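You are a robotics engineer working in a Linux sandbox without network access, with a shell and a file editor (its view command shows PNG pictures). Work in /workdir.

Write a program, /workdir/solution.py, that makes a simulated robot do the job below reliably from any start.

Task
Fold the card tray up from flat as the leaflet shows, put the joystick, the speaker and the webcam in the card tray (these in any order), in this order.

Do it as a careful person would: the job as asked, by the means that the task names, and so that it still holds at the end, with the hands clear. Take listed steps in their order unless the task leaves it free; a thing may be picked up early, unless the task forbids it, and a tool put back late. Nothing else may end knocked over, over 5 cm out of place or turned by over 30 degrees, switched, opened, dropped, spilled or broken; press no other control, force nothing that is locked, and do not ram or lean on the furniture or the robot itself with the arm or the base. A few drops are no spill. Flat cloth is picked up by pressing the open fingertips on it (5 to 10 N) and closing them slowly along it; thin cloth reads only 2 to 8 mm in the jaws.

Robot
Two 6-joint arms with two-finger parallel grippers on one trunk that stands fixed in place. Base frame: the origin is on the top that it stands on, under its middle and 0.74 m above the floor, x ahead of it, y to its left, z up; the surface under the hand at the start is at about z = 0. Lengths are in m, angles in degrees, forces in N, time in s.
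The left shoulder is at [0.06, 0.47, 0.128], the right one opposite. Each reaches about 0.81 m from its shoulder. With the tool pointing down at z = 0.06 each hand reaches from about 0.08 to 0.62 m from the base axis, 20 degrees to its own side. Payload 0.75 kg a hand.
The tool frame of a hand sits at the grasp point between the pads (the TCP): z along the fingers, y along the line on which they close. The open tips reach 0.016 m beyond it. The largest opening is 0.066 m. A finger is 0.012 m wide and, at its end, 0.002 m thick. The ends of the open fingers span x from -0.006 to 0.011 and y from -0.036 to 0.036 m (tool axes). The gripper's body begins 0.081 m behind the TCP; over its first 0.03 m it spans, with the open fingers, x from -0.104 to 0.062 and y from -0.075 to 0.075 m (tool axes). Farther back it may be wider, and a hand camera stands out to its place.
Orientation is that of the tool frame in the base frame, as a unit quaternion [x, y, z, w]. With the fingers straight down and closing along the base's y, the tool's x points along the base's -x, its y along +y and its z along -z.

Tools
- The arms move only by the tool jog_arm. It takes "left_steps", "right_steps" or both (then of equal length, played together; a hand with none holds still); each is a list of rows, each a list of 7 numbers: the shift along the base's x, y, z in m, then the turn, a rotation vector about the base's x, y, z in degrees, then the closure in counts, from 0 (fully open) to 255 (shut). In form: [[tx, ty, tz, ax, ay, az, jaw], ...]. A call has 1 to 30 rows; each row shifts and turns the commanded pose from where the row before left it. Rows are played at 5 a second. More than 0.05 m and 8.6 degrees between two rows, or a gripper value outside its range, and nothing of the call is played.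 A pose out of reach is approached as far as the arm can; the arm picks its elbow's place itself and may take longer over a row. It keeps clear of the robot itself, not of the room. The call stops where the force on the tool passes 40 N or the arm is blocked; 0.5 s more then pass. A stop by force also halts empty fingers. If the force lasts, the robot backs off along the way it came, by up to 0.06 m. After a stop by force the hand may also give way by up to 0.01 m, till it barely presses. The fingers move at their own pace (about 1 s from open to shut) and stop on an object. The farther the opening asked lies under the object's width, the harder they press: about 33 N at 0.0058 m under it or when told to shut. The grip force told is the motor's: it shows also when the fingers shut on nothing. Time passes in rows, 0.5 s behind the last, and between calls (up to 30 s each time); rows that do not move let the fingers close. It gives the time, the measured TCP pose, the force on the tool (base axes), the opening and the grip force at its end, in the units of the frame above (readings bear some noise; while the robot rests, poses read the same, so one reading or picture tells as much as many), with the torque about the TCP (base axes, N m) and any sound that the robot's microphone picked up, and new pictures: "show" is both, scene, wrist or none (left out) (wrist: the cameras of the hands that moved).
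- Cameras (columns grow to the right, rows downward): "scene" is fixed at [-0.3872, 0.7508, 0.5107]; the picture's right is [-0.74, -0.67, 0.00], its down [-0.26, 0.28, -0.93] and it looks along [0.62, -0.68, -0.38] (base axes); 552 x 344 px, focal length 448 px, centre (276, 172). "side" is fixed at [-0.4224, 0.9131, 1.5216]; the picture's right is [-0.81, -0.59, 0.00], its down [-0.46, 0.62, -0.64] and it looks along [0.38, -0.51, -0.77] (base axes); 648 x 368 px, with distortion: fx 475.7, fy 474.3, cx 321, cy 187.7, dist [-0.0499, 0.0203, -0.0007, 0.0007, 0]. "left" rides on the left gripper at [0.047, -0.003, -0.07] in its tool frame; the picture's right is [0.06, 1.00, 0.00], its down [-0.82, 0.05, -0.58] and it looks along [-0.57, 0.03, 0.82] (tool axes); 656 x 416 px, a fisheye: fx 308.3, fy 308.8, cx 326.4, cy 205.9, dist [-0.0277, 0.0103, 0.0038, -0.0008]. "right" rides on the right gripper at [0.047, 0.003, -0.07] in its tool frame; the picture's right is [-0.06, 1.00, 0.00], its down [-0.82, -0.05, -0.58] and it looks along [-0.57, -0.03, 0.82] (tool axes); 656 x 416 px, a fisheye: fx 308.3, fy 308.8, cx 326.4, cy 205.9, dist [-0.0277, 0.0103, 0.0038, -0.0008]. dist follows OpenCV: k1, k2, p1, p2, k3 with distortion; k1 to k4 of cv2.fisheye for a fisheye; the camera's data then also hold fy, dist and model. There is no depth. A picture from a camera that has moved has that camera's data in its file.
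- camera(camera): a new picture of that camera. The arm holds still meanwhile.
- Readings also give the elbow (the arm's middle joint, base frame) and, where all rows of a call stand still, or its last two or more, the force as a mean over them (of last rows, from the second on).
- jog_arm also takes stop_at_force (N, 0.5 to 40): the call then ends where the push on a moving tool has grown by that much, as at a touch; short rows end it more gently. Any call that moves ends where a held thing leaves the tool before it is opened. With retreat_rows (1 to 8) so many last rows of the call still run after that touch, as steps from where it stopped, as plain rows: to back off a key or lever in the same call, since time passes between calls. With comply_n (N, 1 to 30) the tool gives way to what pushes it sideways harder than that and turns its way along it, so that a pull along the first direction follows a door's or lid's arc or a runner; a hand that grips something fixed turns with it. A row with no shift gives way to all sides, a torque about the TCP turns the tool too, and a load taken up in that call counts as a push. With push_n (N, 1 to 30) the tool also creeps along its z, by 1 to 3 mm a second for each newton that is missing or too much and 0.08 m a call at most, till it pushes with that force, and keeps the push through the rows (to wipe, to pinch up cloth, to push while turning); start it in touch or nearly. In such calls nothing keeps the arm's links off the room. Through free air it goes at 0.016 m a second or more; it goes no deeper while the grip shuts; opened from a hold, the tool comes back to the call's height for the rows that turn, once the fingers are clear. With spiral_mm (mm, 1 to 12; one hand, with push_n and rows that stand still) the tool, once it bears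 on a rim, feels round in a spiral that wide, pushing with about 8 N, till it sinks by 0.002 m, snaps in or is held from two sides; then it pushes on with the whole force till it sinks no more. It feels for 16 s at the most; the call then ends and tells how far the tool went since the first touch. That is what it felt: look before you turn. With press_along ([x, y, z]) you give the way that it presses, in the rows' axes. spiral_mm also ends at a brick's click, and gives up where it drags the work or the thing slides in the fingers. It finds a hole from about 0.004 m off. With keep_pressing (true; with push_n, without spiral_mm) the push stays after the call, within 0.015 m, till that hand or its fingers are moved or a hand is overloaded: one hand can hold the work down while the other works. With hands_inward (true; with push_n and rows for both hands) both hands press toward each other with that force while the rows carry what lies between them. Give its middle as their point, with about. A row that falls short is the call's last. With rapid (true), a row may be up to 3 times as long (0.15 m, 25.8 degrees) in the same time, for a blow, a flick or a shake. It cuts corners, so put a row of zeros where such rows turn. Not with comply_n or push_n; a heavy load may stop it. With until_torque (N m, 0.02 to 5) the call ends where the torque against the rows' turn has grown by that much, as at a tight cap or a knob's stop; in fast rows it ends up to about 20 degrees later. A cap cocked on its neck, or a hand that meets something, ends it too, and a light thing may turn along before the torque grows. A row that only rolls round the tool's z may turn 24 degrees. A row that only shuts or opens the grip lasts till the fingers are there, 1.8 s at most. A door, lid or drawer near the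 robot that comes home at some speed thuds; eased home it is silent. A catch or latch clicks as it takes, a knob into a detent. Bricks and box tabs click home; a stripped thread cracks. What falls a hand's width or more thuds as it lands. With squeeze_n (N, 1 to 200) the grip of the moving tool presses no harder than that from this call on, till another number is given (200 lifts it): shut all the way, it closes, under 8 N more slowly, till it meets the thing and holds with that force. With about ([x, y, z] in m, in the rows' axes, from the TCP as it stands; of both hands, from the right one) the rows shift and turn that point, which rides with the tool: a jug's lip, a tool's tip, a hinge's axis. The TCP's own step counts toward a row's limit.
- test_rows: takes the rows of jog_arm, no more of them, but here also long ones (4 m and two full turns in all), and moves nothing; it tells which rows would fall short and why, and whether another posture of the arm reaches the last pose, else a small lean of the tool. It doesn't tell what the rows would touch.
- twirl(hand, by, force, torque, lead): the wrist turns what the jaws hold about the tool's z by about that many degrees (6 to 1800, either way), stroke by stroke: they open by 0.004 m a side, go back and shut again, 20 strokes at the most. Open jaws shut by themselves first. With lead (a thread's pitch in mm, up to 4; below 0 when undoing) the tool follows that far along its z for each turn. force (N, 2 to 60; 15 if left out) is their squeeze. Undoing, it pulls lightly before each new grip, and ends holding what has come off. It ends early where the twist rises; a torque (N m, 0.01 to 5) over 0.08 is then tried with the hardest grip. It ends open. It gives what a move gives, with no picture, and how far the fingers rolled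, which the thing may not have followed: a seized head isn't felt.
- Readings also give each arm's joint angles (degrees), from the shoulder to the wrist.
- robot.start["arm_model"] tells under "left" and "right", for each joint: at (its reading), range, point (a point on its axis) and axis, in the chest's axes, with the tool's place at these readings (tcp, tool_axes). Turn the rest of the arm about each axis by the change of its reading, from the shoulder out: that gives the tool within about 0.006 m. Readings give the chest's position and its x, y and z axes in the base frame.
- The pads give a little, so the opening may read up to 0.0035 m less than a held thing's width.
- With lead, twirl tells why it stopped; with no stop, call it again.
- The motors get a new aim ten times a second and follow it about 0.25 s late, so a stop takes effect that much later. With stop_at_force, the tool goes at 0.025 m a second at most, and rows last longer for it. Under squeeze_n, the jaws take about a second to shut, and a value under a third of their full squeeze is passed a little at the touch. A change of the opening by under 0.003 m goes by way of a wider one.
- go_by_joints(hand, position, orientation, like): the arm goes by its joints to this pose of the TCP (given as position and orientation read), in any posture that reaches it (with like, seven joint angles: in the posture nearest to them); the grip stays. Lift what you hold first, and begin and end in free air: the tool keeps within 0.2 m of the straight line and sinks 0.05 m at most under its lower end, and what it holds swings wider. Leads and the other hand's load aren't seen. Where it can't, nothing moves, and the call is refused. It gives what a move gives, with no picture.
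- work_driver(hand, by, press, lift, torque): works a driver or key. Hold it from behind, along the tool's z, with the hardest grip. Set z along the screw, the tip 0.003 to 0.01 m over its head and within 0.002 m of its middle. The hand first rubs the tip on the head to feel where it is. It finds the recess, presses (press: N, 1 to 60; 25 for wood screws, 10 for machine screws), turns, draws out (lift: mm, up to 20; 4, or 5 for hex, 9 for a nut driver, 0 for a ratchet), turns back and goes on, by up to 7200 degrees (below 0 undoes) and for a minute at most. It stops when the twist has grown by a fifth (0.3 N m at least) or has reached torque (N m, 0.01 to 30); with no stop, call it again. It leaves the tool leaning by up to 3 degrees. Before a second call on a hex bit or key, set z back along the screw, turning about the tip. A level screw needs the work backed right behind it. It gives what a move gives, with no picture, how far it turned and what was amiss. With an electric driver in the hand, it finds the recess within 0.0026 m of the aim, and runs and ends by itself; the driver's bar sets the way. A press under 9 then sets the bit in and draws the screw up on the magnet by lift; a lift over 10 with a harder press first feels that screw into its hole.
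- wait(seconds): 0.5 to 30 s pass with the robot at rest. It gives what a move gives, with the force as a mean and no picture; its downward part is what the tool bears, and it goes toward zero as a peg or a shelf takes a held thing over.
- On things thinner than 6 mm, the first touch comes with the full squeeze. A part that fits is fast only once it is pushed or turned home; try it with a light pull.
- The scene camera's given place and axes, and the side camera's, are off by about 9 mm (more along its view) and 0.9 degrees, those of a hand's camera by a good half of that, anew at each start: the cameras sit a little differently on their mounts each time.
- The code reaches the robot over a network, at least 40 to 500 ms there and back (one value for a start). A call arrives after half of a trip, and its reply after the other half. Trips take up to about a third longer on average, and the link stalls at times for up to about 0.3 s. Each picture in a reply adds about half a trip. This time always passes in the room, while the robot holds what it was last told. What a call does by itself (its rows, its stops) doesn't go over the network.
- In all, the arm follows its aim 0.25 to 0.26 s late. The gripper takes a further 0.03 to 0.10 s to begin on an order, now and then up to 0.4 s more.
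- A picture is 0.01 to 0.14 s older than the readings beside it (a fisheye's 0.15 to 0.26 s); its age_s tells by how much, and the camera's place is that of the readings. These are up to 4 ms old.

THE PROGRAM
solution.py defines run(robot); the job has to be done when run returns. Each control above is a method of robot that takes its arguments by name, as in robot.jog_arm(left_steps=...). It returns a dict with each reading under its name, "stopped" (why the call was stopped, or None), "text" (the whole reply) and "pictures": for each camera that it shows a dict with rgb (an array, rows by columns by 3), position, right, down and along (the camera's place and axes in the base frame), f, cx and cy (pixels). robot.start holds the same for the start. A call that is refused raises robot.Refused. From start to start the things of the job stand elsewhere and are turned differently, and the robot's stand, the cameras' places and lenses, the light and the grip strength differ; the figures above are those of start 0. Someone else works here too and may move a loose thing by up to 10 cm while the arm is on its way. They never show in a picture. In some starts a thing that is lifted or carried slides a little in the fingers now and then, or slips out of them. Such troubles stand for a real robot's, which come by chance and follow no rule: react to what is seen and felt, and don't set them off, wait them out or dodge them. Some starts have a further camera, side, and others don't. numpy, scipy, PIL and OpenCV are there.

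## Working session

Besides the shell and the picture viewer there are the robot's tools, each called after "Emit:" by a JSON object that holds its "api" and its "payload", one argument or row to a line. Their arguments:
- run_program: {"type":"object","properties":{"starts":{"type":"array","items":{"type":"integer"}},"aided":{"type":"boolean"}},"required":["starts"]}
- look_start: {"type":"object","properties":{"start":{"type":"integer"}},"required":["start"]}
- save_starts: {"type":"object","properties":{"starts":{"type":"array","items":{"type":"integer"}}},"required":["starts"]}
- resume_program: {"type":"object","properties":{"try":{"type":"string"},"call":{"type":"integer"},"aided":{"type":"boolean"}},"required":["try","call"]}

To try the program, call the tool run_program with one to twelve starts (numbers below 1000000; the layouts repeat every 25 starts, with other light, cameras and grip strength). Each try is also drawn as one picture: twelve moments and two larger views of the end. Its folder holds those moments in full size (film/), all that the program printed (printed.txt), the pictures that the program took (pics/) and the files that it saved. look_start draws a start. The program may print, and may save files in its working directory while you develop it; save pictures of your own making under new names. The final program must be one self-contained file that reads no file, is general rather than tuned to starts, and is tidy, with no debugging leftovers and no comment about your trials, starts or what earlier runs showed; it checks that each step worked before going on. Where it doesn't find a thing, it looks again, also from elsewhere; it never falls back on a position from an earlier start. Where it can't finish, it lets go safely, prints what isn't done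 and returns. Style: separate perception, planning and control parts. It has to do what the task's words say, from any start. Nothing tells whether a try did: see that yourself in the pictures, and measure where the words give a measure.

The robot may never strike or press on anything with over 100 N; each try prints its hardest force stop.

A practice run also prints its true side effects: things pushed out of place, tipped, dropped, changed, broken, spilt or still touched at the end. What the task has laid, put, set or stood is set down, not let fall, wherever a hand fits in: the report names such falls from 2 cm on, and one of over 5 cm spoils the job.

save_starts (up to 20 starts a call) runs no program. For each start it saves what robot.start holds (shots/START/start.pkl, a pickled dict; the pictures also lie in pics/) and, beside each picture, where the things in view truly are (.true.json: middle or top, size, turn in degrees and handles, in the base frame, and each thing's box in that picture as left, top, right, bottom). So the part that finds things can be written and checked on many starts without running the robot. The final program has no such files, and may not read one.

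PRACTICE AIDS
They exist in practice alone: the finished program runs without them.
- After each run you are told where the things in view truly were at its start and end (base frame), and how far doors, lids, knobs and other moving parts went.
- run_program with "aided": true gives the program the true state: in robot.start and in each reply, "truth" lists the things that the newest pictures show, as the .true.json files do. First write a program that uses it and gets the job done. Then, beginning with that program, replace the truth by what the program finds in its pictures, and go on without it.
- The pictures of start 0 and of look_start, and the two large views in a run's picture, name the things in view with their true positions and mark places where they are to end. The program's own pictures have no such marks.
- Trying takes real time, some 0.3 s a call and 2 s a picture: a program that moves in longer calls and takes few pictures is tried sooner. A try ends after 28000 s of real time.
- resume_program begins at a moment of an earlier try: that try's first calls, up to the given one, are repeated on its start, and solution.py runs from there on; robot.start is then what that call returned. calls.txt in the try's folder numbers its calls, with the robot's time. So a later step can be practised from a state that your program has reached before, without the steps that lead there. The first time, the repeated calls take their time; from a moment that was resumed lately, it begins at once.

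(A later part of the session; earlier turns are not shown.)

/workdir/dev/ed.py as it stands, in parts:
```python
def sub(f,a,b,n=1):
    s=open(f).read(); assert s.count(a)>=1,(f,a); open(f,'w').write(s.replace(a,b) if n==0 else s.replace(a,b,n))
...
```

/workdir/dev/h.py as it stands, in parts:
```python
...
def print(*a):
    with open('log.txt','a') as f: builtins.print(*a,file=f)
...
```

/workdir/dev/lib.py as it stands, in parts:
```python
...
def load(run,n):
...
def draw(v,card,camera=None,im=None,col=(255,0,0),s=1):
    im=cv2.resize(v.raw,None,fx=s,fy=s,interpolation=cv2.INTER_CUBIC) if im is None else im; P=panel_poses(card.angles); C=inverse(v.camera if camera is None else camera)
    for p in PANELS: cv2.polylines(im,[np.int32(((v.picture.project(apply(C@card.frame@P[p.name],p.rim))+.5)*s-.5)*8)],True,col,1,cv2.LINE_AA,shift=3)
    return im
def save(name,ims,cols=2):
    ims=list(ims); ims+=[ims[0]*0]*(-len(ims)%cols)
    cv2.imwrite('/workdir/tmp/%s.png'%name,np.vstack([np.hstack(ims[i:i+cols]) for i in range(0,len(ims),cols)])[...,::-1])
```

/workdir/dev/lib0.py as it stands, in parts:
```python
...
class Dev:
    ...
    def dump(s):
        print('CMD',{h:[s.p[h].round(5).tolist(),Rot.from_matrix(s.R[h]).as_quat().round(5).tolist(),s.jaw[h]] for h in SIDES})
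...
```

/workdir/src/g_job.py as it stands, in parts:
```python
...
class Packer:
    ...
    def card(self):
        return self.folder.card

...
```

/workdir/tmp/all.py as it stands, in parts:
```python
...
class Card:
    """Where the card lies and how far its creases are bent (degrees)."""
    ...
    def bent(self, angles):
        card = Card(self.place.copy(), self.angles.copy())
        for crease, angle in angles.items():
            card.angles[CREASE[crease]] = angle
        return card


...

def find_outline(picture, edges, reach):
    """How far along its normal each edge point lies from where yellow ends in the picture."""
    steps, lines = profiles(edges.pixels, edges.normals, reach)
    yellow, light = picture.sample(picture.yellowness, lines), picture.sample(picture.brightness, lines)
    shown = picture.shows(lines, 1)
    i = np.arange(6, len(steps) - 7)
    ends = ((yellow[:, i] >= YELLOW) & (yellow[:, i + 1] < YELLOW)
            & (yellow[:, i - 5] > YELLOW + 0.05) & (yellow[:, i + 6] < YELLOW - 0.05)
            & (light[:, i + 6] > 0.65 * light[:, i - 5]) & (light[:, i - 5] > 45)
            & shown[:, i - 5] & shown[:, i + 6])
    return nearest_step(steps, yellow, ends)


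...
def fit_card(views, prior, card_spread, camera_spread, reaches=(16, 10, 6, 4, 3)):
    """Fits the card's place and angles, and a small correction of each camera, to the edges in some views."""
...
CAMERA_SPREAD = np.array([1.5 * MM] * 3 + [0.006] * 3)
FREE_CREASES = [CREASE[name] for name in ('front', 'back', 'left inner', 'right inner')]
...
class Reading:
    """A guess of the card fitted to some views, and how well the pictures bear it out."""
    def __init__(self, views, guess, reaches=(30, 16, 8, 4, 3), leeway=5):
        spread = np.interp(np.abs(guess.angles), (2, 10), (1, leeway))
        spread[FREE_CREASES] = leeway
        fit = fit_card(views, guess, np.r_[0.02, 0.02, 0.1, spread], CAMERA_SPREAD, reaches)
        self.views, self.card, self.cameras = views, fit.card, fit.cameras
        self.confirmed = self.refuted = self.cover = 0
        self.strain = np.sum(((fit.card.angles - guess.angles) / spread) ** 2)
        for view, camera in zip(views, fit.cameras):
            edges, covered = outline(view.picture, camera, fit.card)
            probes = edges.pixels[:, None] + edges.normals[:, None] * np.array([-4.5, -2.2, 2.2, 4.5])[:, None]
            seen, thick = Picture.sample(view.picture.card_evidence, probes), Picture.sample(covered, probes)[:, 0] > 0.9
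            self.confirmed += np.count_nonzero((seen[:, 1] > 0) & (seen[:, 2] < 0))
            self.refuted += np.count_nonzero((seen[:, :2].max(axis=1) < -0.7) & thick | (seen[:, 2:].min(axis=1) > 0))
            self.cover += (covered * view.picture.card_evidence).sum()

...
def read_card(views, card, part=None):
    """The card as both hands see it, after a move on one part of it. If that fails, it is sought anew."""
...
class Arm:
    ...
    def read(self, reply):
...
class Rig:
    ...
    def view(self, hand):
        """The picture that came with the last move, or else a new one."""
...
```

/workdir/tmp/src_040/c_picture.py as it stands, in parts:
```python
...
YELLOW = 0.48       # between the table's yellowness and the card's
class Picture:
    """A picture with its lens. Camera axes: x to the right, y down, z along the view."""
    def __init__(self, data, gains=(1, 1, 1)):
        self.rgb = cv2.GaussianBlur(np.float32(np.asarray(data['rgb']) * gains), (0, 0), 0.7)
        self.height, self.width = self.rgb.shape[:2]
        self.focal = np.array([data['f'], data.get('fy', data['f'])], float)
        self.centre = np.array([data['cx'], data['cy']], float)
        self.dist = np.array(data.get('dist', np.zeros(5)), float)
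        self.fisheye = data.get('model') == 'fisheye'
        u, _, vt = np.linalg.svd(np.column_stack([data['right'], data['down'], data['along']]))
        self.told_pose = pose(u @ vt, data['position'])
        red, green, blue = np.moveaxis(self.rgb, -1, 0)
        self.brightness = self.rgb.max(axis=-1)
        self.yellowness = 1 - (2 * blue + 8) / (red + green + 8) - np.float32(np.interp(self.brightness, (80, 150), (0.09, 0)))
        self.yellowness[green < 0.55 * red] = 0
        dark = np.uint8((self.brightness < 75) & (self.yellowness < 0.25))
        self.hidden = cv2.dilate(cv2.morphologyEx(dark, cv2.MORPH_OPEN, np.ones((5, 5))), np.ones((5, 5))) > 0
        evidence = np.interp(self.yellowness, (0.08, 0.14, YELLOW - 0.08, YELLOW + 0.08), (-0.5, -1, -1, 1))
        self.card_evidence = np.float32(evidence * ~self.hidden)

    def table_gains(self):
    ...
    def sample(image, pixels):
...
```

```bash
cd /workdir && for f in b.sh dev/h.py dev/y1.py dev/y5.py dev/y2.py dev/lib.py dev/lg.py dev/ed.py dev/r.py dev/z2.py tmp/t5.py; do echo "#### $f"; cat $f; done; nproc
```

```text
#### b.sh
#!/bin/bash
cd /workdir; touch src/d2_read.py; cat src/a_base.py src/b_card.py src/b2_arm.py src/c_picture.py src/d_fit.py src/d2_read.py src/d3_scene.py src/f_plan.py src/e_rig.py src/g_job.py dev/h.py "$@" > solution.py; python3 -m py_compile solution.py; date
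#### dev/h.py

import os,pickle,builtins,time,traceback
np.set_printoptions(precision=1,suppress=True,linewidth=200)
import re
START=int(re.findall(r'start(\d+)',os.getcwd()+' start0')[0])
def print(*a):
    with open('log.txt','a') as f: builtins.print(*a,file=f)
TRUTH={}; FRESH=set(); NPIC=[0]
SHORT={c:''.join(w[0] for w in c.split()) for c in CREASES}
def _note(rep):
    t=rep.get('truth')
    if t:
        if isinstance(t,dict): t=t.get('things',t)
        FRESH.clear()
        for x in t: TRUTH[x['name']]=x; FRESH.add(x['name'])
def tname(c):
    return 'card tray '+(c+' wall' if c in('front','back') or c.endswith(('outer','inner')) else c.replace('top','wall top') if c.endswith('top') else c+' ear')
def tangle(c): return TRUTH.get(tname(c),{}).get('now',0.0)
def tstate():
    c=TRUTH.get('card tray')
    if not c: return ''
    return '(%.0f %.0f %.0f y%.0f t%.0f) '%(*(np.array(c['centre'])*1e3),c['yaw']+90,c['tilt'])+' '.join('%s%s%.0f'%(SHORT[k],'=' if tname(k) in FRESH else '~',tangle(k)) for k in CREASES if abs(tangle(k))>1.6)
_take=Rig.take
LAST=[{'text':''}]
LIMIT=[1150]
class TimeUp(BaseException): pass
def take(s,rep):
    if rep['time']>LIMIT[0]: raise TimeUp()
    for l in rep.get('text','').split('\n'):
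        if any(w in l.lower() for w in('sound','click','thud','heard')) or l.startswith('stopped'): print('  >>',l[:90])
    LAST[0]=rep; _note(rep); return _take(s,rep)
Rig.take=take
_view=Rig.view
def view(s,hand):
    v=_view(s,hand); NPIC[0]+=1
    pickle.dump(dict(pic=s.reply['pictures'][hand],camera=v.camera,hand=hand,joints=v.joints,opening=v.opening,truth=copy.deepcopy(TRUTH),fresh=set(FRESH),time=s.reply['time'],mount=s.arms[hand].mount,offsets=s.arms[hand].offsets),open('v%03d.pkl'%NPIC[0],'wb'))
    return v
Rig.view=view
def say(rig,tag,*hands):
    o='%.0f %s'%(rig.reply['time'],tag)
    for h in hands:
        a=rig.arms[h]; e=pose_error(a.tool,a.aim); o+=' %s e%s F%s w%.0f g%.0f'%(h[0],(e[:3]*1e3).round().astype(int),a.wrench[:3].round().astype(int),a.width*1e3,a.grip)
    extra=[x for x in rig.reply['text'].split('\n') if not x.startswith(('stopped','left_','right_','time','chest','truth','left joints','right joints','stops so')) and 'picture' not in x]
    print(o.replace('[ ','[').replace('  ',' '),tstate(),*[x[:160] for x in extra])
def guarded(f):
    def run(robot):
        _note(robot.start)
        try: f(robot)
        except BaseException: print(' '.join(l.strip().split(', ',1)[1] for l in traceback.format_exc().split('\n') if 'File' in l),traceback.format_exc().split('\n')[-2][:120],[l[:200] for l in LAST[0]['text'].split('\n') if 'reach' in l],tstate())
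    return run
#### dev/y1.py
def estate(card): return '(%.0f %.0f y%.0f) '%tuple(card.place*[1e3,1e3,57.3])+' '.join('%s=%.0f'%(SHORT[k],card.angle(k)) for k in CREASES if abs(card.angle(k))>2.5)
def mismatch(card): return ' '.join('!%s%.0f'%(SHORT[k],card.angle(k)) for k in CREASES if tname(k) in FRESH and abs(card.angle(k)-tangle(k))>7)
_cal=calibrate
def calibrate(arms,sightings,place):
    r=_cal(arms,sightings,place); print('misfit %.2f'%r[2],len(sightings)); return r
def logged(name):
    f=getattr(Folder,name)
    def g(s,*a,**k):
        if name!='inspect': print('%.0f'%s.rig.reply['time'],name,*[x*[1e3,1e3,57.3] if isinstance(x,np.ndarray) else x for x in a],'call',NCALL[0],'v%d'%(NPIC[0]+1))
        r=f(s,*a,**k)
        if name=='inspect': print('    ->',s.card.place*[1e3,1e3,57.3],tstate() if TRUTH else estate(s.card),mismatch(s.card))
        return r
    setattr(Folder,name,g)
for n in 'inspect slide raise_wall fold_wall fold_ears raise_flap stand_flap crease_flap tuck_flap seat_flap'.split(): logged(n)
NCALL=[0]; _t2=Rig.take
def t2(s,r): NCALL[0]+=1; return _t2(s,r)
Rig.take=t2
_go=Folder.go
def go(s,hand,steps,**how):
    _go(s,hand,steps,**how); a=s.rig.arms[hand]; e=pose_error(a.tool,a.aim)
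    with open('moves.txt','a') as f: builtins.print(NCALL[0],'%.0f'%s.rig.reply['time'],hand[0],len(steps),'e',(e[:3]*1e3).round(),'F',a.wrench[:3].round(),'w%.1f g%.0f'%(a.width*1e3,a.grip),tstate(),file=f)
Folder.go=go
#### dev/y5.py
def pstate(): return ' '.join('%s(%.0f %.0f %.0f y%.0f t%.0f)'%(n[:2],*np.array(t['centre'])*1e3,t['yaw'],t['tilt']) for n in('joystick','speaker','webcam') for t in [TRUTH.get(n)] if t)
_pg=Packer.go
def pg(s,steps,**how):
    _pg(s,steps,**how); a=s.arm; e=pose_error(a.tool,a.aim)
    with open('moves.txt','a') as f: builtins.print(NCALL[0],'%.0f'%s.rig.reply['time'],'P',len(steps),'v%d'%NPIC[0],(apply(a.tool,TIP)*1e3).round(),'e',(e[:3]*1e3).round(),'F',a.wrench[:3].round(),'w%.1f g%.0f'%(a.width*1e3,a.grip),pstate(),file=f)
Packer.go=pg
_mp=Packer.move_part
def mp(s,parts,spot):
    print('%.0f'%s.rig.reply['time'],'move_part',*['%s%s%.2f'%(n[:2],(p.centre*1e3).round(),p.likeness) for n,p in parts.items()],'to',(spot*1e3).round(),'call',NCALL[0],'v%d'%(NPIC[0]+1)); _mp(s,parts,spot); print('    -> []',pstate())
Packer.move_part=mp

_cg=Packer.choose_grip
def cg(s,*a):
    t=s.rig.reply['time']; g=_cg(s,*a); print('  grip yaw %.0f tilt %.0f'%(np.degrees(g.yaw),g.tilt),a[0].look.name,(a[0].centre*1e3).round()); return g
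Packer.choose_grip=cg
#### dev/y2.py
LIMIT[0]=1400
Folder.MOST_TRIES=5; Packer.MOST_TRIES=7
_pk=Packer.pack
def pk(s): print("folded %.0f"%s.rig.reply["time"],s.folder.latched); _pk(s); print("packed %.0f"%s.rig.reply["time"])
Packer.pack=pk
run=guarded(run)
#### dev/lib.py
import sys,os,pickle,glob,json,time
_s=''.join(open('/workdir/src/%s.py'%n).read() for n in 'a_base b_card b2_arm c_picture d_fit d2_read d3_scene f_plan e_rig'.split() if os.path.exists('/workdir/src/%s.py'%n))
exec(compile(_s,'/workdir/tmp/all.py','exec')); open('/workdir/tmp/all.py','w').write(_s)
np.set_printoptions(precision=1,suppress=True,linewidth=200)
def tname(c):
    return 'card tray '+(c+' wall' if c in('front','back') or c.endswith(('outer','inner')) else c.replace('top','wall top') if c.endswith('top') else c+' ear')
GAINS={}
def load(run,n):
    d=pickle.load(open(glob.glob('/workdir/runs/%s/v%03d.pkl'%(run,n))[0],'rb'))
    if (run,d['hand']) not in GAINS: GAINS[run,d['hand']]=Picture(pickle.load(open(glob.glob('/workdir/runs/%s/v%03d.pkl'%(run,1+(d['hand']=='right')))[0],'rb'))['pic']).table_gains()
    v=View(Picture(d['pic'],GAINS[run,d['hand']]),d['camera'],d['hand'],d['joints'],d['opening']); T=d['truth']; v.truth=T; v.fresh=d['fresh']; v.raw=np.array(d['pic']['rgb']); v.d=d
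    c=T.get('card tray')
    if c:
        yaw=np.radians(c['yaw']+90); i=T.get('card tray inside')
        p=np.array(c['centre'][:2])+0.004*np.array([np.cos(yaw),np.sin(yaw)])
        v.card=Card(np.r_[p,yaw],np.array([T.get(tname(k),{}).get('now',0.0) for k in CREASES],float))
    return v
def draw(v,card,camera=None,im=None,col=(255,0,0),s=1):
    im=cv2.resize(v.raw,None,fx=s,fy=s,interpolation=cv2.INTER_CUBIC) if im is None else im; P=panel_poses(card.angles); C=inverse(v.camera if camera is None else camera)
    for p in PANELS: cv2.polylines(im,[np.int32(((v.picture.project(apply(C@card.frame@P[p.name],p.rim))+.5)*s-.5)*8)],True,col,1,cv2.LINE_AA,shift=3)
    return im
def save(name,ims,cols=2):
    ims=list(ims); ims+=[ims[0]*0]*(-len(ims)%cols)
    cv2.imwrite('/workdir/tmp/%s.png'%name,np.vstack([np.hstack(ims[i:i+cols]) for i in range(0,len(ims),cols)])[...,::-1])
#### dev/lg.py
import sys,re,glob
# compact, bounded view of run logs
for d in sorted(glob.glob('/workdir/runs/%s*'%sys.argv[1])):
    out=[]
    for l in open(d+'/log.txt'):
        l=l.rstrip()
        if l.startswith('    ->'):
            l=re.sub(r'^    -> \[[^]]*\]','>',l); l=re.sub(r' t0\)',')',l).replace('~','=')
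            if out: out[-1]+=' '+l; continue
        out.append(re.sub(r' call \d+','',l))
    pat=sys.argv[2] if len(sys.argv)>2 else '.'
    print('==',d.split('/')[-1]); last={}
    n=0
    for l in out:
        def keep(m):
            k,v=m.group(1),int(m.group(2))
            if k in last and abs(last[k]-v)<2: return ''
            last[k]=v; return m.group(0)
        l=re.sub(r' ([a-z]{1,2})=(-?\d+)',keep,l)
        if re.search(pat,l) and n<int(sys.argv[3] if len(sys.argv)>3 else 45): print(re.sub(' +',' ',l)[:170]); n+=1
#### dev/ed.py
def sub(f,a,b,n=1):
    s=open(f).read(); assert s.count(a)>=1,(f,a); open(f,'w').write(s.replace(a,b) if n==0 else s.replace(a,b,n))
P='/workdir/src/f_plan.py'; G='/workdir/src/g_job.py'; R='/workdir/src/e_rig.py'; F='/workdir/src/d_fit.py'; D2='/workdir/src/d2_read.py'; D3='/workdir/src/d3_scene.py'
#### dev/r.py
def resumed(robot,run,place,anchor=True):
    import glob,types
    st=pickle.load(open('/workdir/shots/%d/start.pkl'%(int(run.split('start')[-1])%25),'rb'))
    rig=Rig(types.SimpleNamespace(start=st)); rig.robot=robot; rig.take(robot.start)
    for f in sorted(glob.glob('/workdir/runs/%s/v*.pkl'%run))[10:14]:
        d=pickle.load(open(f,'rb')); a=rig.arms[d['hand']]; a.offsets=d['offsets']; a.mount=d['mount']
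    for a in rig.arms.values(): a.command=a.read_pose; a.aim=a.tool; a.opening=min(a.width,0.066)
    rig.move({h:[Step(pose(a.aim[:3,:3],a.aim[:3,3]+Z*0.03))] for h,a in rig.arms.items()})
    for h,a in rig.arms.items(): rig.anchor(h,a.read_pose)
    card=Card(np.array(place)*[1e-3,1e-3,1/57.3])
    j=Folder(rig,card,Room({h:a.shoulder for h,a in rig.arms.items()},planar(0.5,0,0),card)); j.card=card.bent({c:tangle(c) for c in CREASES}); j.swept=set(EARS); j.inspect()
    return j
def exact(j,end,tag):
    o,t,i=(tangle(end+' '+p) for p in('outer','top','inner')); a=j.rig.arms[end]
    tip=direction(o)*46.9+direction(o+t)*4.7+direction(o+t+i)*47.4+(0,.75)
    print(tag,'%.1f %.1f %.1f tab u %.2f z %.2f'%(o,t,i,*tip),'w %.1f g %.0f'%(a.width*1e3,a.grip),'F',a.wrench[:3].round(),'finger',end_section(j.card,end).tip(a,INNER),'ears %.0f %.0f'%(tangle(end+' front'),tangle(end+' back')))
#### dev/z2.py
@guarded
def run(robot):
    j=resumed(robot,'039_start1',(215,69,0)); rig=j.rig; end='left'
    j.sight(end,EarPush(j.card,end,'front').above()); print(estate(j.card))
    j.hold_floor('right',**EarPush.HOLDER); push=EarPush(j.card,end,'front')
    j.go(end,[push.above(),Step(rows=2),push.at(push.start,speed=0.08)],show=True); rig.view(end); say(rig,'start',*HANDS)
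    for a in (-15,-8,0,8,16,25,40,60):
        j.go(end,[push.at(a,speed=0.05)],show=True); rig.view(end); rig.view('right'); say(rig,'at %d'%a,*HANDS)
#### tmp/t5.py
exec(open('/workdir/dev/lib.py').read())
ims=[]
for run,n in (('043_start1',53),('043_start1',73),('043_start23',28),('043_start23',39)):
    v=load(run,n); prev=[load(run,n-2),load(run,n-1)]
    card=read_card(prev,prev[0].card)
    r=Reading([v],card,(22,12,6,4,3),2)
    print(run,n,r.confirmed,r.refuted,(r.card.place-card.place)*[1e3,1e3,57.3],r.card.angles-v.card.angles)
    im=draw(v,card,col=(0,0,255)); im=draw(v,r.card,r.cameras[0],im)
    edges,covered=outline(v.picture,r.cameras[0],r.card)
    probes=edges.pixels[:,None]+edges.normals[:,None]*np.array([-4.5,-2.2,2.2,4.5])[:,None]
    seen,thick=Picture.sample(v.picture.card_evidence,probes),Picture.sample(covered,probes)[:,0]>0.9
    for p,a,b,c in zip(edges.pixels,(seen[:,1]>0)&(seen[:,2]<0),(seen[:,:2].max(1)<-.7)&thick,seen[:,2:].min(1)>0):
        cv2.circle(im,tuple(np.int32(p)),3,(255,0,255) if b else (0,255,255) if c else (0,200,0) if a else (128,128,128),-1)
    ims.append(im)
save('p1',ims)
2
```

```bash
cd /workdir && cat tmp/t2.py; ls runs | tail -20; for r in 043_start1 043_start23; do ls runs/$r/v*.pkl | wc -l; done; python3 dev/lg.py 043 . 70
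```

```text
exec(open('/workdir/dev/lib.py').read())
P=pickle.load(open('/workdir/tmp/pairs.pkl','rb')); rng=np.random.default_rng(0); half=int(sys.argv[1])
E=[];t=time.time(); NS=[0]; _sc=search_card
def search_card(*a): NS[0]+=1; return _sc(*a)
k=0
for (r0,n0),(run,n) in zip(P,P[1:]):
    if r0!=run: continue
    k+=1
    if k%2!=half: continue
    prev=load(run,n0).card; vs=[load(run,n),load(run,n+1)]; c=vs[0].card
    if vs[0].truth['card tray']['tilt']>2: continue
    d=np.abs(c.angles-prev.angles)*np.r_[1,1,.3,.3,.3,.3,np.ones(6)]; moved_=np.linalg.norm(c.place[:2]-prev.place[:2])
    if d.max()<5 and rng.random()<.75: continue
    part=CREASES[d.argmax()].split()[0]; g=prev
    if d.max()<5 and moved_>.015: g=Card(c.place+rng.normal(size=3)*[.005,.005,.05],prev.angles); part=None
    NS[0]=0; t0=time.time()
    try: e=read_card(vs,g,part)
    except Failure as f: print(run,n,f); continue
    d=e.angles-c.angles; fold=[d[7]+d[8],d[10]+d[11]]
    E.append(np.r_[(e.place-c.place)*[1e3,1e3,57.3],d[:6],d[6],d[9],fold,NS[0]>0,time.time()-t0])
    if NS[0] or np.abs(E[-1][3:13]).max()>7 or abs(E[-1][1])>6: print(run,n,part,'S'*(NS[0]>0),E[-1][:3].round(),c.angles.round().astype(int),d.round().astype(int))
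E=np.array(E); print(len(E),time.time()-t); print(E.mean(0)); print(E.std(0))
036_start7
037_start0
037_start12
037_start22
037_start7
038_start0
038_start1
038_start11
038_start12
038_start17
038_start7
039_start1
039_start12
039_start15
039_start17
040_start15
041_start1
042_start1
043_start1
043_start23
87
44
== 043_start1
misfit 0.23 10 > (155 28 1 y14)
31 slide [160. 70. 0.] v13 > (156 64 1 y9)
42 slide [160. 70. 0.] v15 > (157 70 1 y8)
53 slide [160. 70. 0.] v17 > (158 70 1 y8)
63 raise_wall back 0 v19 > (158 70 1 y6) b=15
98 fold_wall back 0 v23 > (157 71 1 y6) b=86
129 slide [225. 20. 0.] v26 > (220 23 1 y0)
147 raise_wall front 0 v28 > (220 23 1 y0) f=17
181 fold_wall front 0 v32 > (220 23 1 y0) f=88 lf=-12 rf=-12
212 slide [225. 40. 0.] v35 > (221 42 1 y1)
229 raise_flap right 0 v37 > (222 43 1 y1) ri=19
257 raise_flap left 0 v40 > (223 42 1 y1) li=18
286 fold_ears left 0 v43 > (222 41 1 y1) f=82 b=79 lf=86 lb=86
332 slide [200. 120. 2.] v47 > (195 122 1 y3) b=86
351 fold_ears right 0 v49 > (195 123 1 y3) b=78 rf=85 rb=89
397 stand_flap right 0 v53
stand_flap right: the card is not where it was > (195 123 1 y3)
417 stand_flap right 1 v56
stand_flap right: the card is not where it was > (195 123 1 y3)
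438 stand_flap right 2 v59
stand_flap right: the card is not where it was > (195 123 1 y3)
458 stand_flap right 3 v62
stand_flap right: the card is not where it was > (195 123 1 y3)
479 slide [200. 70. 2.] v65 > (195 69 1 y3) b=86
495 stand_flap right 4 v67 > (195 70 1 y3) ro=44
523 crease_flap right 0 v70 > (199 72 1 y2) ro=40 rt=42 ri=15 !rt28 !ri28
553 tuck_flap right 0 v73
tuck_flap right: the card is not where it was > (200 72 1 y3) f=89 !rt32 !ri24
591 tuck_flap right 1 v76
tuck_flap right: the card is not where it was > (201 72 1 y3)
628 tuck_flap right 2 v79
628 crease_flap right 2 v79 > (202 75 1 y3) ro=37
659 tuck_flap right 3 v82
tuck_flap right: the card is not where it was > (204 73 1 y3) !ri22
697 tuck_flap right 4 v85
tuck_flap right: the card is not where it was > (204 73 1 y4) !rt35 !ri22
Not done (could not tuck the flap (right)); the tray is not folded and packed.
== 043_start23
misfit 0.36 10 > (138 20 1 y-3)
26 slide [135. 70. -2.] v13 > (130 65 1 y-1)
35 raise_wall back 0 v15 > (131 63 1 y-2) b=17
61 fold_wall back 0 v19 > (130 63 1 y-2) b=87 lb=-9 rb=-9
88 slide [200. 150. -4.] v22 > (197 153 1 y-3)
102 raise_wall front 0 v24 > (198 152 1 y-3) f=19
127 fold_wall front 0 v28
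fold_wall front: the card is not where it was > (198 152 1 y-3)
139 fold_wall front 1 v31
fold_wall front: the card is not where it was > (198 152 1 y-3)
150 slide [200. 170. -6.] v34 > (195 173 1 y-5)
162 fold_wall front 2 v36
fold_wall front: the card is not where it was > (195 173 1 y-5)
173 fold_wall front 3 v39
fold_wall front: the card is not where it was > (195 173 1 y-5)
184 fold_wall front 4 v42
fold_wall front: the card is not where it was > (195 173 1 y-5)
Not done (could not fold the wall (front)); the tray is not folded and packed.
```

```bash
cd /workdir && cp -r src tmp/src_043 && cat > tmp/mk6.py <<'E'
exec(open('/workdir/dev/lib.py').read())
out=[]
for run in sys.argv[2:]:
    N=len(glob.glob('/workdir/runs/%s/v*.pkl'%run)); n=11; prior=None
    while n<=N:
        v=load(run,n); w=load(run,n+1) if n<N else None
        if w is not None and w.d['time']==v.d['time'] and v.hand!=w.hand and min(v.camera[2,3],w.camera[2,3])>0.19:
            pair=[v,w]; prior=None; n+=2; continue
        if prior is None:
            try: prior=read_card(pair,pair[0].card); ref=pair[0].card
            except Failure: n+=1; continue
        # the prior: last reading, moved on by what the truth moved
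        out.append((run,n,Card(prior.place.copy(),prior.angles+(v.card.angles-ref.angles)*(np.abs(v.card.angles-ref.angles)>15)),v.card.place-ref.place,v.card.angles)); n+=1
pickle.dump([(a,b,c.place,c.angles,d,e) for a,b,c,d,e in out],open('/workdir/tmp/close%s.pkl'%sys.argv[1],'wb')); print(len(out))
E
(OMP_NUM_THREADS=1 python3 tmp/mk6.py 0 043_start1 043_start23 039_start12 039_start15 & OMP_NUM_THREADS=1 python3 tmp/mk6.py 1 039_start17 039_start1 038_start7 038_start11 038_start0; wait)
```

```text
105Traceback (most recent call last):
  File "/workdir/tmp/mk6.py", line 10, in <module>
    try: prior=read_card(pair,pair[0].card); ref=pair[0].card
                         ^^^^
NameError: name 'pair' is not defined. Did you mean: 'prior'?
```

```bash
cd /workdir && sed -i 's/        if prior is None:/        if "pair" not in globals() or pair[0].d["time"]>v.d["time"]: n+=1; continue\n        if prior is None:/' tmp/mk6.py && OMP_NUM_THREADS=1 python3 tmp/mk6.py 1 039_start17 039_start1 038_start7 038_start11 038_start0
cat > tmp/t6.py <<'E'
exec(open('/workdir/dev/lib.py').read())
E=[]
for k in (0,1):
  for run,n,place,angles,dtrue,atrue in pickle.load(open('/workdir/tmp/close%d.pkl'%k,'rb')):
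    v=load(run,n); card=Card(place,angles)
    r=Reading([v],card,(22,12,6,4,3),2); d=(r.card.place-place-dtrue)*[1e3,1e3,57.3]
    da=np.abs(r.card.angles-angles).max()
    E.append(np.r_[d,r.confirmed,r.refuted/max(1,r.confirmed),da])
    if r.refuted>0.12*r.confirmed or r.confirmed<35 or np.abs(d).max()>4: print(run,n,v.hand,'z%.0f'%(v.camera[2,3]*1e3),r.confirmed,r.refuted,d,'%.0f'%da,(dtrue*[1e3,1e3,57.3]).round())
E=np.array(E); np.set_printoptions(precision=2); print(len(E),E.mean(0),E.std(0))
E
OMP_NUM_THREADS=1 python3 tmp/t6.py
```

```text
105
043_start1 32 left z128 69 15 [-0.6  0.8 -0.1] 0 [0. 0. 0.]
043_start1 37 right z149 39 7 [-0.7 -0.4  0.1] 0 [0. 0. 0.]
043_start1 50 right z131 108 14 [-0.6 -0.6  0.3] 1 [0. 0. 0.]
043_start1 53 right z158 70 20 [ 0.2 -1.   0.7] 0 [0. 0. 0.]
043_start1 56 right z159 71 21 [-0.4 -1.3  0.8] 0 [0. 0. 0.]
043_start1 59 right z160 74 20 [-0.3  0.1  0.4] 0 [0. 0. 0.]
043_start1 62 right z159 77 21 [ 0.1 -0.   0.4] 0 [0. 0. 0.]
043_start1 67 right z159 78 18 [ 0.9 -0.5  0.4] 0 [0. 0. 0.]
043_start1 73 right z160 77 37 [ 2.2 -1.  -0. ] 2 [1. 0. 1.]
043_start1 76 right z160 87 35 [ 0.4 -2.3  0.5] 1 [1. 0. 0.]
043_start1 79 right z184 54 7 [-1.4  1.  -0.3] 3 [0. 0. 0.]
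043_start1 82 right z158 86 37 [ 1.2 -0.2  0.8] 1 [ 2. -2.  0.]
043_start1 85 right z157 84 37 [ 1.5 -0.9 -0. ] 1 [-0.  0.  1.]
043_start23 16 right z115 101 19 [ 0.6 -0.9 -0. ] 1 [0. 0. 0.]
043_start23 19 right z130 99 13 [0.5 2.2 0.2] 0 [0. 0. 0.]
043_start23 28 left z122 86 25 [ 0.2 -1.2  0. ] 0 [0. 0. 0.]
043_start23 31 left z122 89 29 [ 1.  -0.8  0.3] 0 [0. 0. 0.]
043_start23 36 left z122 89 27 [-0.2 -0.2 -0.1] 0 [0. 0. 0.]
043_start23 39 left z121 90 29 [-0.7 -0.5 -0.2] 0 [0. 0. 0.]
043_start23 42 left z121 90 26 [ 0.5 -0.5 -0.1] 1 [0. 0. 0.]
039_start12 11 right z333 62 83 [ -6.  106.3  -0.6] 0 [ -13. -112.    8.]
039_start12 12 right z335 94 45 [-3.3 26.2  0.7] 1 [ -13. -112.    8.]
039_start12 13 right z334 69 49 [-4.  62.7 -0. ] 0 [ -13. -112.    8.]
039_start12 14 right z335 102 41 [-3.2 30.3  1.4] 2 [ -13. -112.    8.]
039_start12 30 left z127 74 25 [-0.5 -0.9 -0.2] 1 [0. 0. 0.]
039_start12 49 right z154 68 24 [-0.3  0.5 -0.1] 0 [0. 0. 0.]
039_start12 55 right z152 78 33 [-2.4 -1.2  0.4] 4 [ 3. -2.  0.]
039_start15 11 right z344 20 156 [15.4 32.6 11. ] 0 [-31. -64.  -3.]
039_start15 12 right z343 60 101 [ 4.9 40.4  9.4] 2 [-31. -64.  -3.]
039_start15 14 right z343 24 104 [18.5 43.   8.9] 5 [-31. -64.  -3.]
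039_start15 23 right z132 97 2 [-1.1  4.7  0.2] 2 [0. 0. 0.]
039_start15 32 left z126 84 19 [1.3 0.1 0.3] 1 [0. 0. 0.]
039_start15 51 right z165 88 13 [-1.8  1.1  0.3] 1 [0. 0. 0.]
039_start15 57 right z160 86 11 [-3.5  0.5  0.3] 5 [-0. -0. -1.]
039_start15 61 left z152 93 47 [1.9 1.1 0.5] 1 [0. 0. 0.]
039_start17 63 right z127 115 37 [-2.7  2.3  0.2] 0 [0. 0. 0.]
039_start17 68 right z153 52 11 [-1.7  1.1  1.2] 0 [0. 0. 0.]
039_start17 71 right z164 92 20 [-2.9  1.4  0.2] 0 [0. 0. 0.]
039_start17 74 right z159 72 25 [-3.3  1.3 -0.1] 2 [0. 0. 1.]
039_start17 80 left z143 102 15 [-0.4  0.6  0.1] 1 [0. 0. 0.]
039_start17 86 left z149 108 17 [-1.   1.1  0.2] 1 [0. 0. 0.]
039_start1 27 right z129 97 14 [0.3 2.4 0. ] 0 [0. 0. 0.]
039_start1 32 right z144 116 14 [-0.6  0.4 -0. ] 1 [0. 0. 0.]
039_start1 36 left z127 80 10 [-1.3 -0.3  0.1] 0 [0. 0. 0.]
038_start7 62 left z125 116 21 [0.3 0.2 0.3] 1 [0. 0. 0.]
038_start11 36 left z116 86 11 [-0.1 -1.1  0.1] 1 [0. 0. 0.]
038_start11 80 left z145 104 28 [ 0.7 -0.9 -0.3] 2 [0. 0. 0.]
038_start0 18 right z102 99 20 [-0.3 -2.1 -0.2] 1 [0. 0. 0.]
038_start0 22 right z105 102 15 [-0.7 -1.9 -0.2] 1 [0. 0. 0.]
038_start0 34 left z124 91 30 [ 0.3 -2.8  0.1] 0 [0. 0. 0.]
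038_start0 39 right z135 44 15 [-1.  -0.2  0. ] 0 [0. 0. 0.]
038_start0 50 right z119 113 16 [ 0.7 -4.1 -0.2] 2 [0. 0. 0.]
038_start0 63 left z157 116 16 [ 2.1 -1.9 -0.3] 0 [0. 0. 0.]
210 [ -0.01   1.44   0.17 117.07   0.16   0.98] [ 2.13 10.08  1.2  48.95  0.63  1.35]
```

```bash
cd /workdir && cat > tmp/e.py <<'E'
exec(open('/workdir/dev/ed.py').read())
C='/workdir/src/c_picture.py'
sub(C,"""        self.card_evidence = np.float32(evidence * ~self.hidden)
""","""        lit = np.where(evidence > 0, 1, np.interp(self.brightness, (70, 105), (0, 1)))
        self.card_evidence = np.float32(evidence * lit * ~self.hidden)
""")
sub(F,"""def find_outline(picture, edges, reach):""","""def card_ends(inside, outside):
    \"\"\"Whether two values of yellowness are those of card and of what lies beside it, in its glow or not.\"\"\"
    return (inside > YELLOW + 0.05) & (outside < np.clip(inside - 0.17, YELLOW - 0.05, YELLOW + 0.12))


def find_outline(picture, edges, reach):""")
sub(F,"""    ends = ((yellow[:, i] >= YELLOW) & (yellow[:, i + 1] < YELLOW)
            & (yellow[:, i - 5] > YELLOW + 0.05) & (yellow[:, i + 6] < YELLOW - 0.05)
""","""    level = np.maximum(YELLOW, (yellow[:, i - 5] + yellow[:, i + 6]) / 2)
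    ends = ((yellow[:, i] >= level) & (yellow[:, i + 1] < level) & card_ends(yellow[:, i - 5], yellow[:, i + 6])
""")
sub(D2,"""            seen, thick = Picture.sample(view.picture.card_evidence, probes), Picture.sample(covered, probes)[:, 0] > 0.9
            self.confirmed += np.count_nonzero((seen[:, 1] > 0) & (seen[:, 2] < 0))
            self.refuted += np.count_nonzero((seen[:, :2].max(axis=1) < -0.7) & thick | (seen[:, 2:].min(axis=1) > 0))
""","""            seen, yellow, expected = (Picture.sample(image, probes)
                                      for image in (view.picture.card_evidence, view.picture.yellowness, covered))
            lacking = (seen[:, :2].max(axis=1) < -0.7) & (expected[:, 0] > 0.9)
            going_on = (seen[:, 2:].min(axis=1) > 0) & (yellow[:, 2:].min(axis=1) > yellow[:, :2].max(axis=1) - 0.1)
            ending = (seen[:, 1] > 0) & (seen[:, 2] < 0) | card_ends(yellow[:, 1], yellow[:, 2])
            self.confirmed += np.count_nonzero(ending)
            self.refuted += np.count_nonzero(lacking | going_on)
""")
E
python3 tmp/e.py; sed -i "s/    v=load(run,n); card=Card(place,angles)/    if n<15: continue\n    v=load(run,n); card=Card(place,angles)/" tmp/t6.py; (OMP_NUM_THREADS=1 python3 tmp/t6.py & OMP_NUM_THREADS=1 python3 tmp/t5.py > /dev/null; wait)
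```

```text
043_start23 16 right z115 100 13 [ 0.6 -0.8 -0. ] 1 [0. 0. 0.]
043_start23 19 right z130 99 14 [0.5 1.7 0.2] 0 [0. 0. 0.]
039_start15 23 right z132 97 0 [-1.1  4.7  0.2] 2 [0. 0. 0.]
039_start1 27 right z129 96 12 [0.3 2.4 0. ] 0 [0. 0. 0.]
202 [ -0.07  -0.2    0.02 120.44   0.01   0.95] [ 1.13  1.39  0.28 48.92  0.02  1.36]
```

View /workdir/tmp/p1.png

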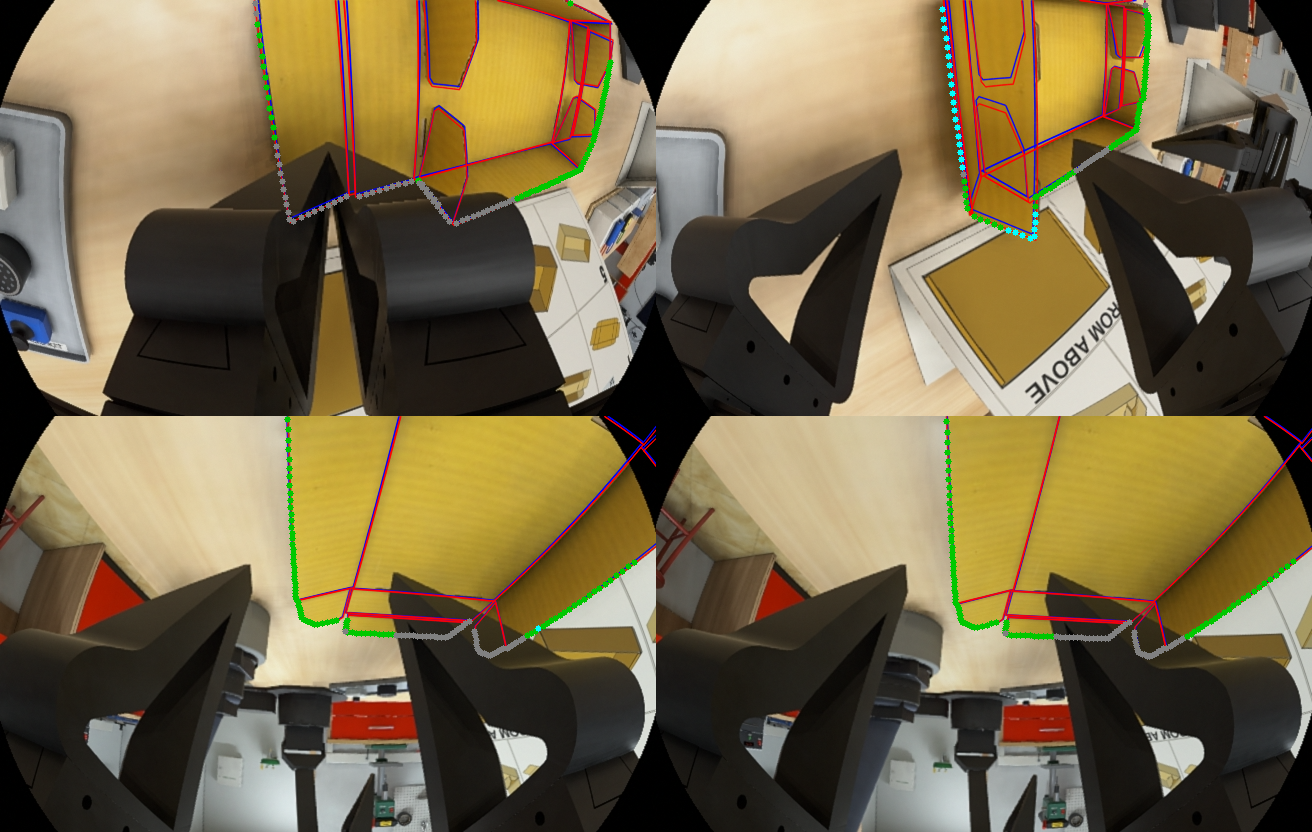

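```bash
cd /workdir && cat > tmp/t7.py <<'E'
exec(open('/workdir/dev/lib.py').read())
ims=[]
for run,n in (('043_start1',73),('039_start15',61)):
    v=load(run,n)
    card=[Card(p,a) for k in (0,1) for r,m,p,a,_,_ in pickle.load(open('/workdir/tmp/close%d.pkl'%k,'rb')) if (r,m)==(run,n)][0]
    r=Reading([v],card,(22,12,6,4,3),2)
    print(r.confirmed,r.refuted,r.card.angles,v.card.angles)
    im=draw(v,r.card,r.cameras[0],s=2); ims.append(im[:560,400:1100])
save('p1',ims)
E
python3 tmp/t7.py; (OMP_NUM_THREADS=1 python3 tmp/t2.py 0 > tmp/o0.txt & OMP_NUM_THREADS=1 python3 tmp/t2.py 1 > tmp/o1.txt; wait); cat tmp/o0.txt tmp/o1.txt | cut -c1-200
```

```text
86 1 [78.4 85.9 85.6 86.9 84.1 84.1  0.6  0.6 16.8 39.9 39.6 18.2] [88.7 86.1 85.  85.6 85.6 88.3  0.1  0.8 17.9 39.6 41.7 14.6]
92 0 [88.9 86.9 85.1 85.3 90.  89.9 -0.3  1.  18.2 88.2 88.6 89.9] [88.1 86.  84.1 84.1 89.6 89.5  0.1  1.  18.5 89.4 89.9 89.2]
037_start0 34 left S [-14.  -3.  -0.] [ 79  86  81  31 -17  -9   0   1   0   0   0   0] [ 0  0  2  2 -1  0  0 -1  1 -1  0  0]
037_start7 69 right  [-2.  2. -1.] [ 87  84  78  83  99 100   0   0   0  46  66   2] [ -1  -1   2   1 -15 -15   1   0  -1  -2 -15  15]
038_start1 23 back S [ 0. -2.  0.] [ 0 11  0  0  0  0  0  0  0  0  0  0] [0 0 0 0 0 0 0 0 0 0 0 1]
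038_start1 39 front S [ 0. -2. -1.] [ 0 11  0  0  0  0  0  0  0  0  0  0] [0 0 0 0 0 0 0 0 0 0 0 1]
038_start1 43 front S [ 0. -3. -1.] [ 0 11  0  0  0  0  0  0  0  0  0  0] [ 0  0  0  0  0  0  0  0  0 -1  0  1]
038_start1 51 front S [ 0. -2. -1.] [ 0 11  0  0  0  0  0  0  0  0  0  0] [0 0 0 0 0 0 0 0 0 0 0 0]
038_start11 25 back S [ 0. -0.  0.] [ 0 14  0  0  0  0  0  0  0  0  0  0] [ 1 -1  0  0  0  0  0  0  0  0  0  0]
038_start12 69 right  [ 1. -1.  0.] [82 92 80 79 84 83  0  0 19 48 19 22] [ 0 -7  1  1  1  2  0  0 -2  0  2 -2]
136 170.71567296981812
[-4.1 -0.9 -0.1 -0.  -0.5  0.5  0.5  0.2  0.2  0.1  0.  -0.1 -0.1  0.   1.1]
[5.4 2.1 0.6 0.5 0.9 0.9 0.9 1.6 1.6 0.5 0.6 0.8 1.1 0.2 1. ]
037_start0 49 right  [-13.  -2.  -1.] [84 79 80 83 82 80  0  0  0 45  3 14] [ 0  0  1  2  2  4  0  0  0 -4 -1 10]
037_start7 71 front  [-2.  2. -1.] [ 87  84  78  83  99 100   0   0   0  46  66   2] [  0  -1   2   2 -15 -15   0   0   0  -2   0   0]
038_start1 57 front S [ 0. -2. -1.] [ 0 11  0  0  0  0  0  0  0  0  0  0] [0 0 0 0 0 0 0 0 0 0 0 1]
038_start11 28 back S [ 1. -1.  0.] [ 0 86  0 -4  0 -4  0  0  0  0  0  0] [ 2 -1  0  0  0  0  0  0  0  1  0  0]
038_start7 81 front S [-1. -0.  0.] [90 84 86 76 70 84  0  0 18  0  0 20] [ 0  0  1  2  2  1  1  0 -1  0  0  0]
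148 164.9961063861847
[-4.  -0.7 -0.1 -0.1 -0.4  0.6  0.5  0.3  0.2  0.1  0.1 -0.1 -0.1  0.   0.9]
[5.  1.9 0.6 0.6 0.4 1.  1.  1.6 1.6 0.4 0.7 0.8 1.2 0.1 0.7]
```

View /workdir/tmp/p1.png

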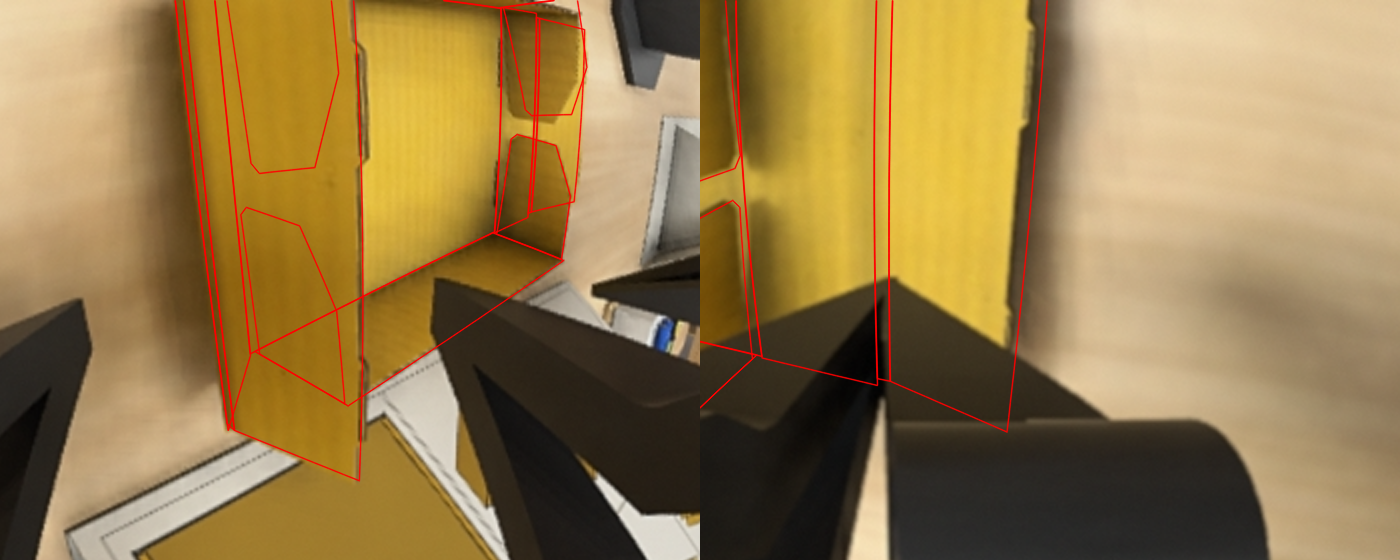

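```bash
cd /workdir && cat > tmp/t8.py <<'E'
exec(open('/workdir/dev/lib.py').read())
for run,n,row,x0,x1 in (('043_start1',73,80,282,312),('043_start1',73,160,292,320),('039_start15',61,50,356,386),('039_start15',61,120,350,380),('043_start1',53,100,252,282)):
    p=load(run,n).picture
    print(run,n); print(' Y',(p.yellowness[row,x0:x1]*100).round().astype(int)); print(' B',p.brightness[row,x0:x1].round().astype(int))
E
python3 tmp/t8.py
```

```text
043_start1 73
 Y [44 45 45 46 48 49 51 52 53 54 56 58 62 66 70 73 75 76 76 76 77 78 78 78 78 78 78 79 79 79]
 B [119 117 115 112 109 105 101  98  95  93  91  91  95 105 116 123 124 126 132 139 146 153 159 164 169 172 174 175 176 176]
043_start1 73
 Y [51 52 52 53 53 53 53 54 54 54 55 56 60 66 71 74 75 76 76 77 78 79 80 81 82 83 83 83]
 B [100 100  99  98  97  96  95  94  92  91  89  90  92  96 100 103 106 110 116 122 127 133 136 138 141 143 144 145]
039_start15 61
 Y [62 61 61 59 57 54 52 46 41 39 39 33 28 27 28 28 29 28 28 27 27 26 25 24 23 23 22 22 22 21]
 B [205 205 204 203 195 175 147 125 108  84  64  59  61  65  69  73  75  77  79  82  85  89  94  98 105 112 120 126 132 137]
039_start15 61
 Y [63 62 60 58 57 54 49 43 33 27 27 27 27 27 28 28 29 29 29 28 28 28 28 28 29 29 29 29 29 30]
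 B [199 200 199 190 168 129  89  67  64  67  69  71  73  75  77  80  84  88  91  95  97 100 104 110 114 119 124 130 135 141]
043_start1 53
 Y [33 33 33 33 33 33 34 34 33 33 32 31 30 29 28 28 28 32 46 56 60 63 67 68 68 67 67 67 67 67]
 B [154 151 150 150 149 149 148 147 144 141 137 131 125 118 113 110 107  99  90 111 148 167 171 171 172 173 174 174 174 174]
```

```bash
cd /workdir && cat > tmp/t7.py <<'E'
exec(open('/workdir/dev/lib.py').read())
ims=[]
for run,n in (('043_start1',73),('039_start15',61),('039_start12',55),('039_start17',74)):
    v=load(run,n)
    card=[Card(p,a) for k in (0,1) for r,m,p,a,_,_ in pickle.load(open('/workdir/tmp/close%d.pkl'%k,'rb')) if (r,m)==(run,n)][0]
    if n!=61: card=card.bent({'front':86,'back':86})
    r=Reading([v],card,(22,12,6,4,3),2)
    spread = np.interp(np.abs(card.angles), (2, 10), (1, 2)); spread[FREE_CREASES] = 2
    fit=fit_card([v],card,np.r_[0.02, 0.02, 0.1, spread], CAMERA_SPREAD,(22,12,6,4,3))
    print(r.confirmed,r.refuted,(r.card.place-card.place)*[1e3,1e3,57.3],r.card.angles,v.card.angles)
    im=draw(v,card,col=(0,0,255)); im=draw(v,r.card,r.cameras[0],im)
    for p in fit.matches[0].pixels: cv2.circle(im,tuple(np.int32(p)),2,(0,255,0),-1)
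    ims.append(im)
save('p1',ims)
E
python3 tmp/t7.py
```

```text
92 1 [3.6 0.3 1.1] [88.1 86.1 86.5 86.3 84.1 84.1  0.8  0.7 17.  39.6 39.7 18.2] [88.7 86.1 85.  85.6 85.6 88.3  0.1  0.8 17.9 39.6 41.7 14.6]
92 0 [1.9 1.2 0.5] [88.9 86.9 85.1 85.3 90.  89.9 -0.3  1.  18.2 88.2 88.6 89.9] [88.1 86.  84.1 84.1 89.6 89.5  0.1  1.  18.5 89.4 89.9 89.2]
82 3 [ 2.2 -1.3  0.1] [84.6 86.7 82.8 85.  84.2 84.3  0.2  1.2 17.1 38.9 34.1 18.6] [89.5 87.4 82.3 83.3 86.4 85.2  0.   1.2 17.4 38.  38.  13. ]
84 0 [-3.6  1.1  1. ] [86.  85.  85.2 85.3 84.1 84.1  0.6  1.3 17.3 41.  32.4 21.6] [89.1 85.4 83.5 84.  86.3 86.   0.3  1.1 17.  40.7 38.1 15.3]
```

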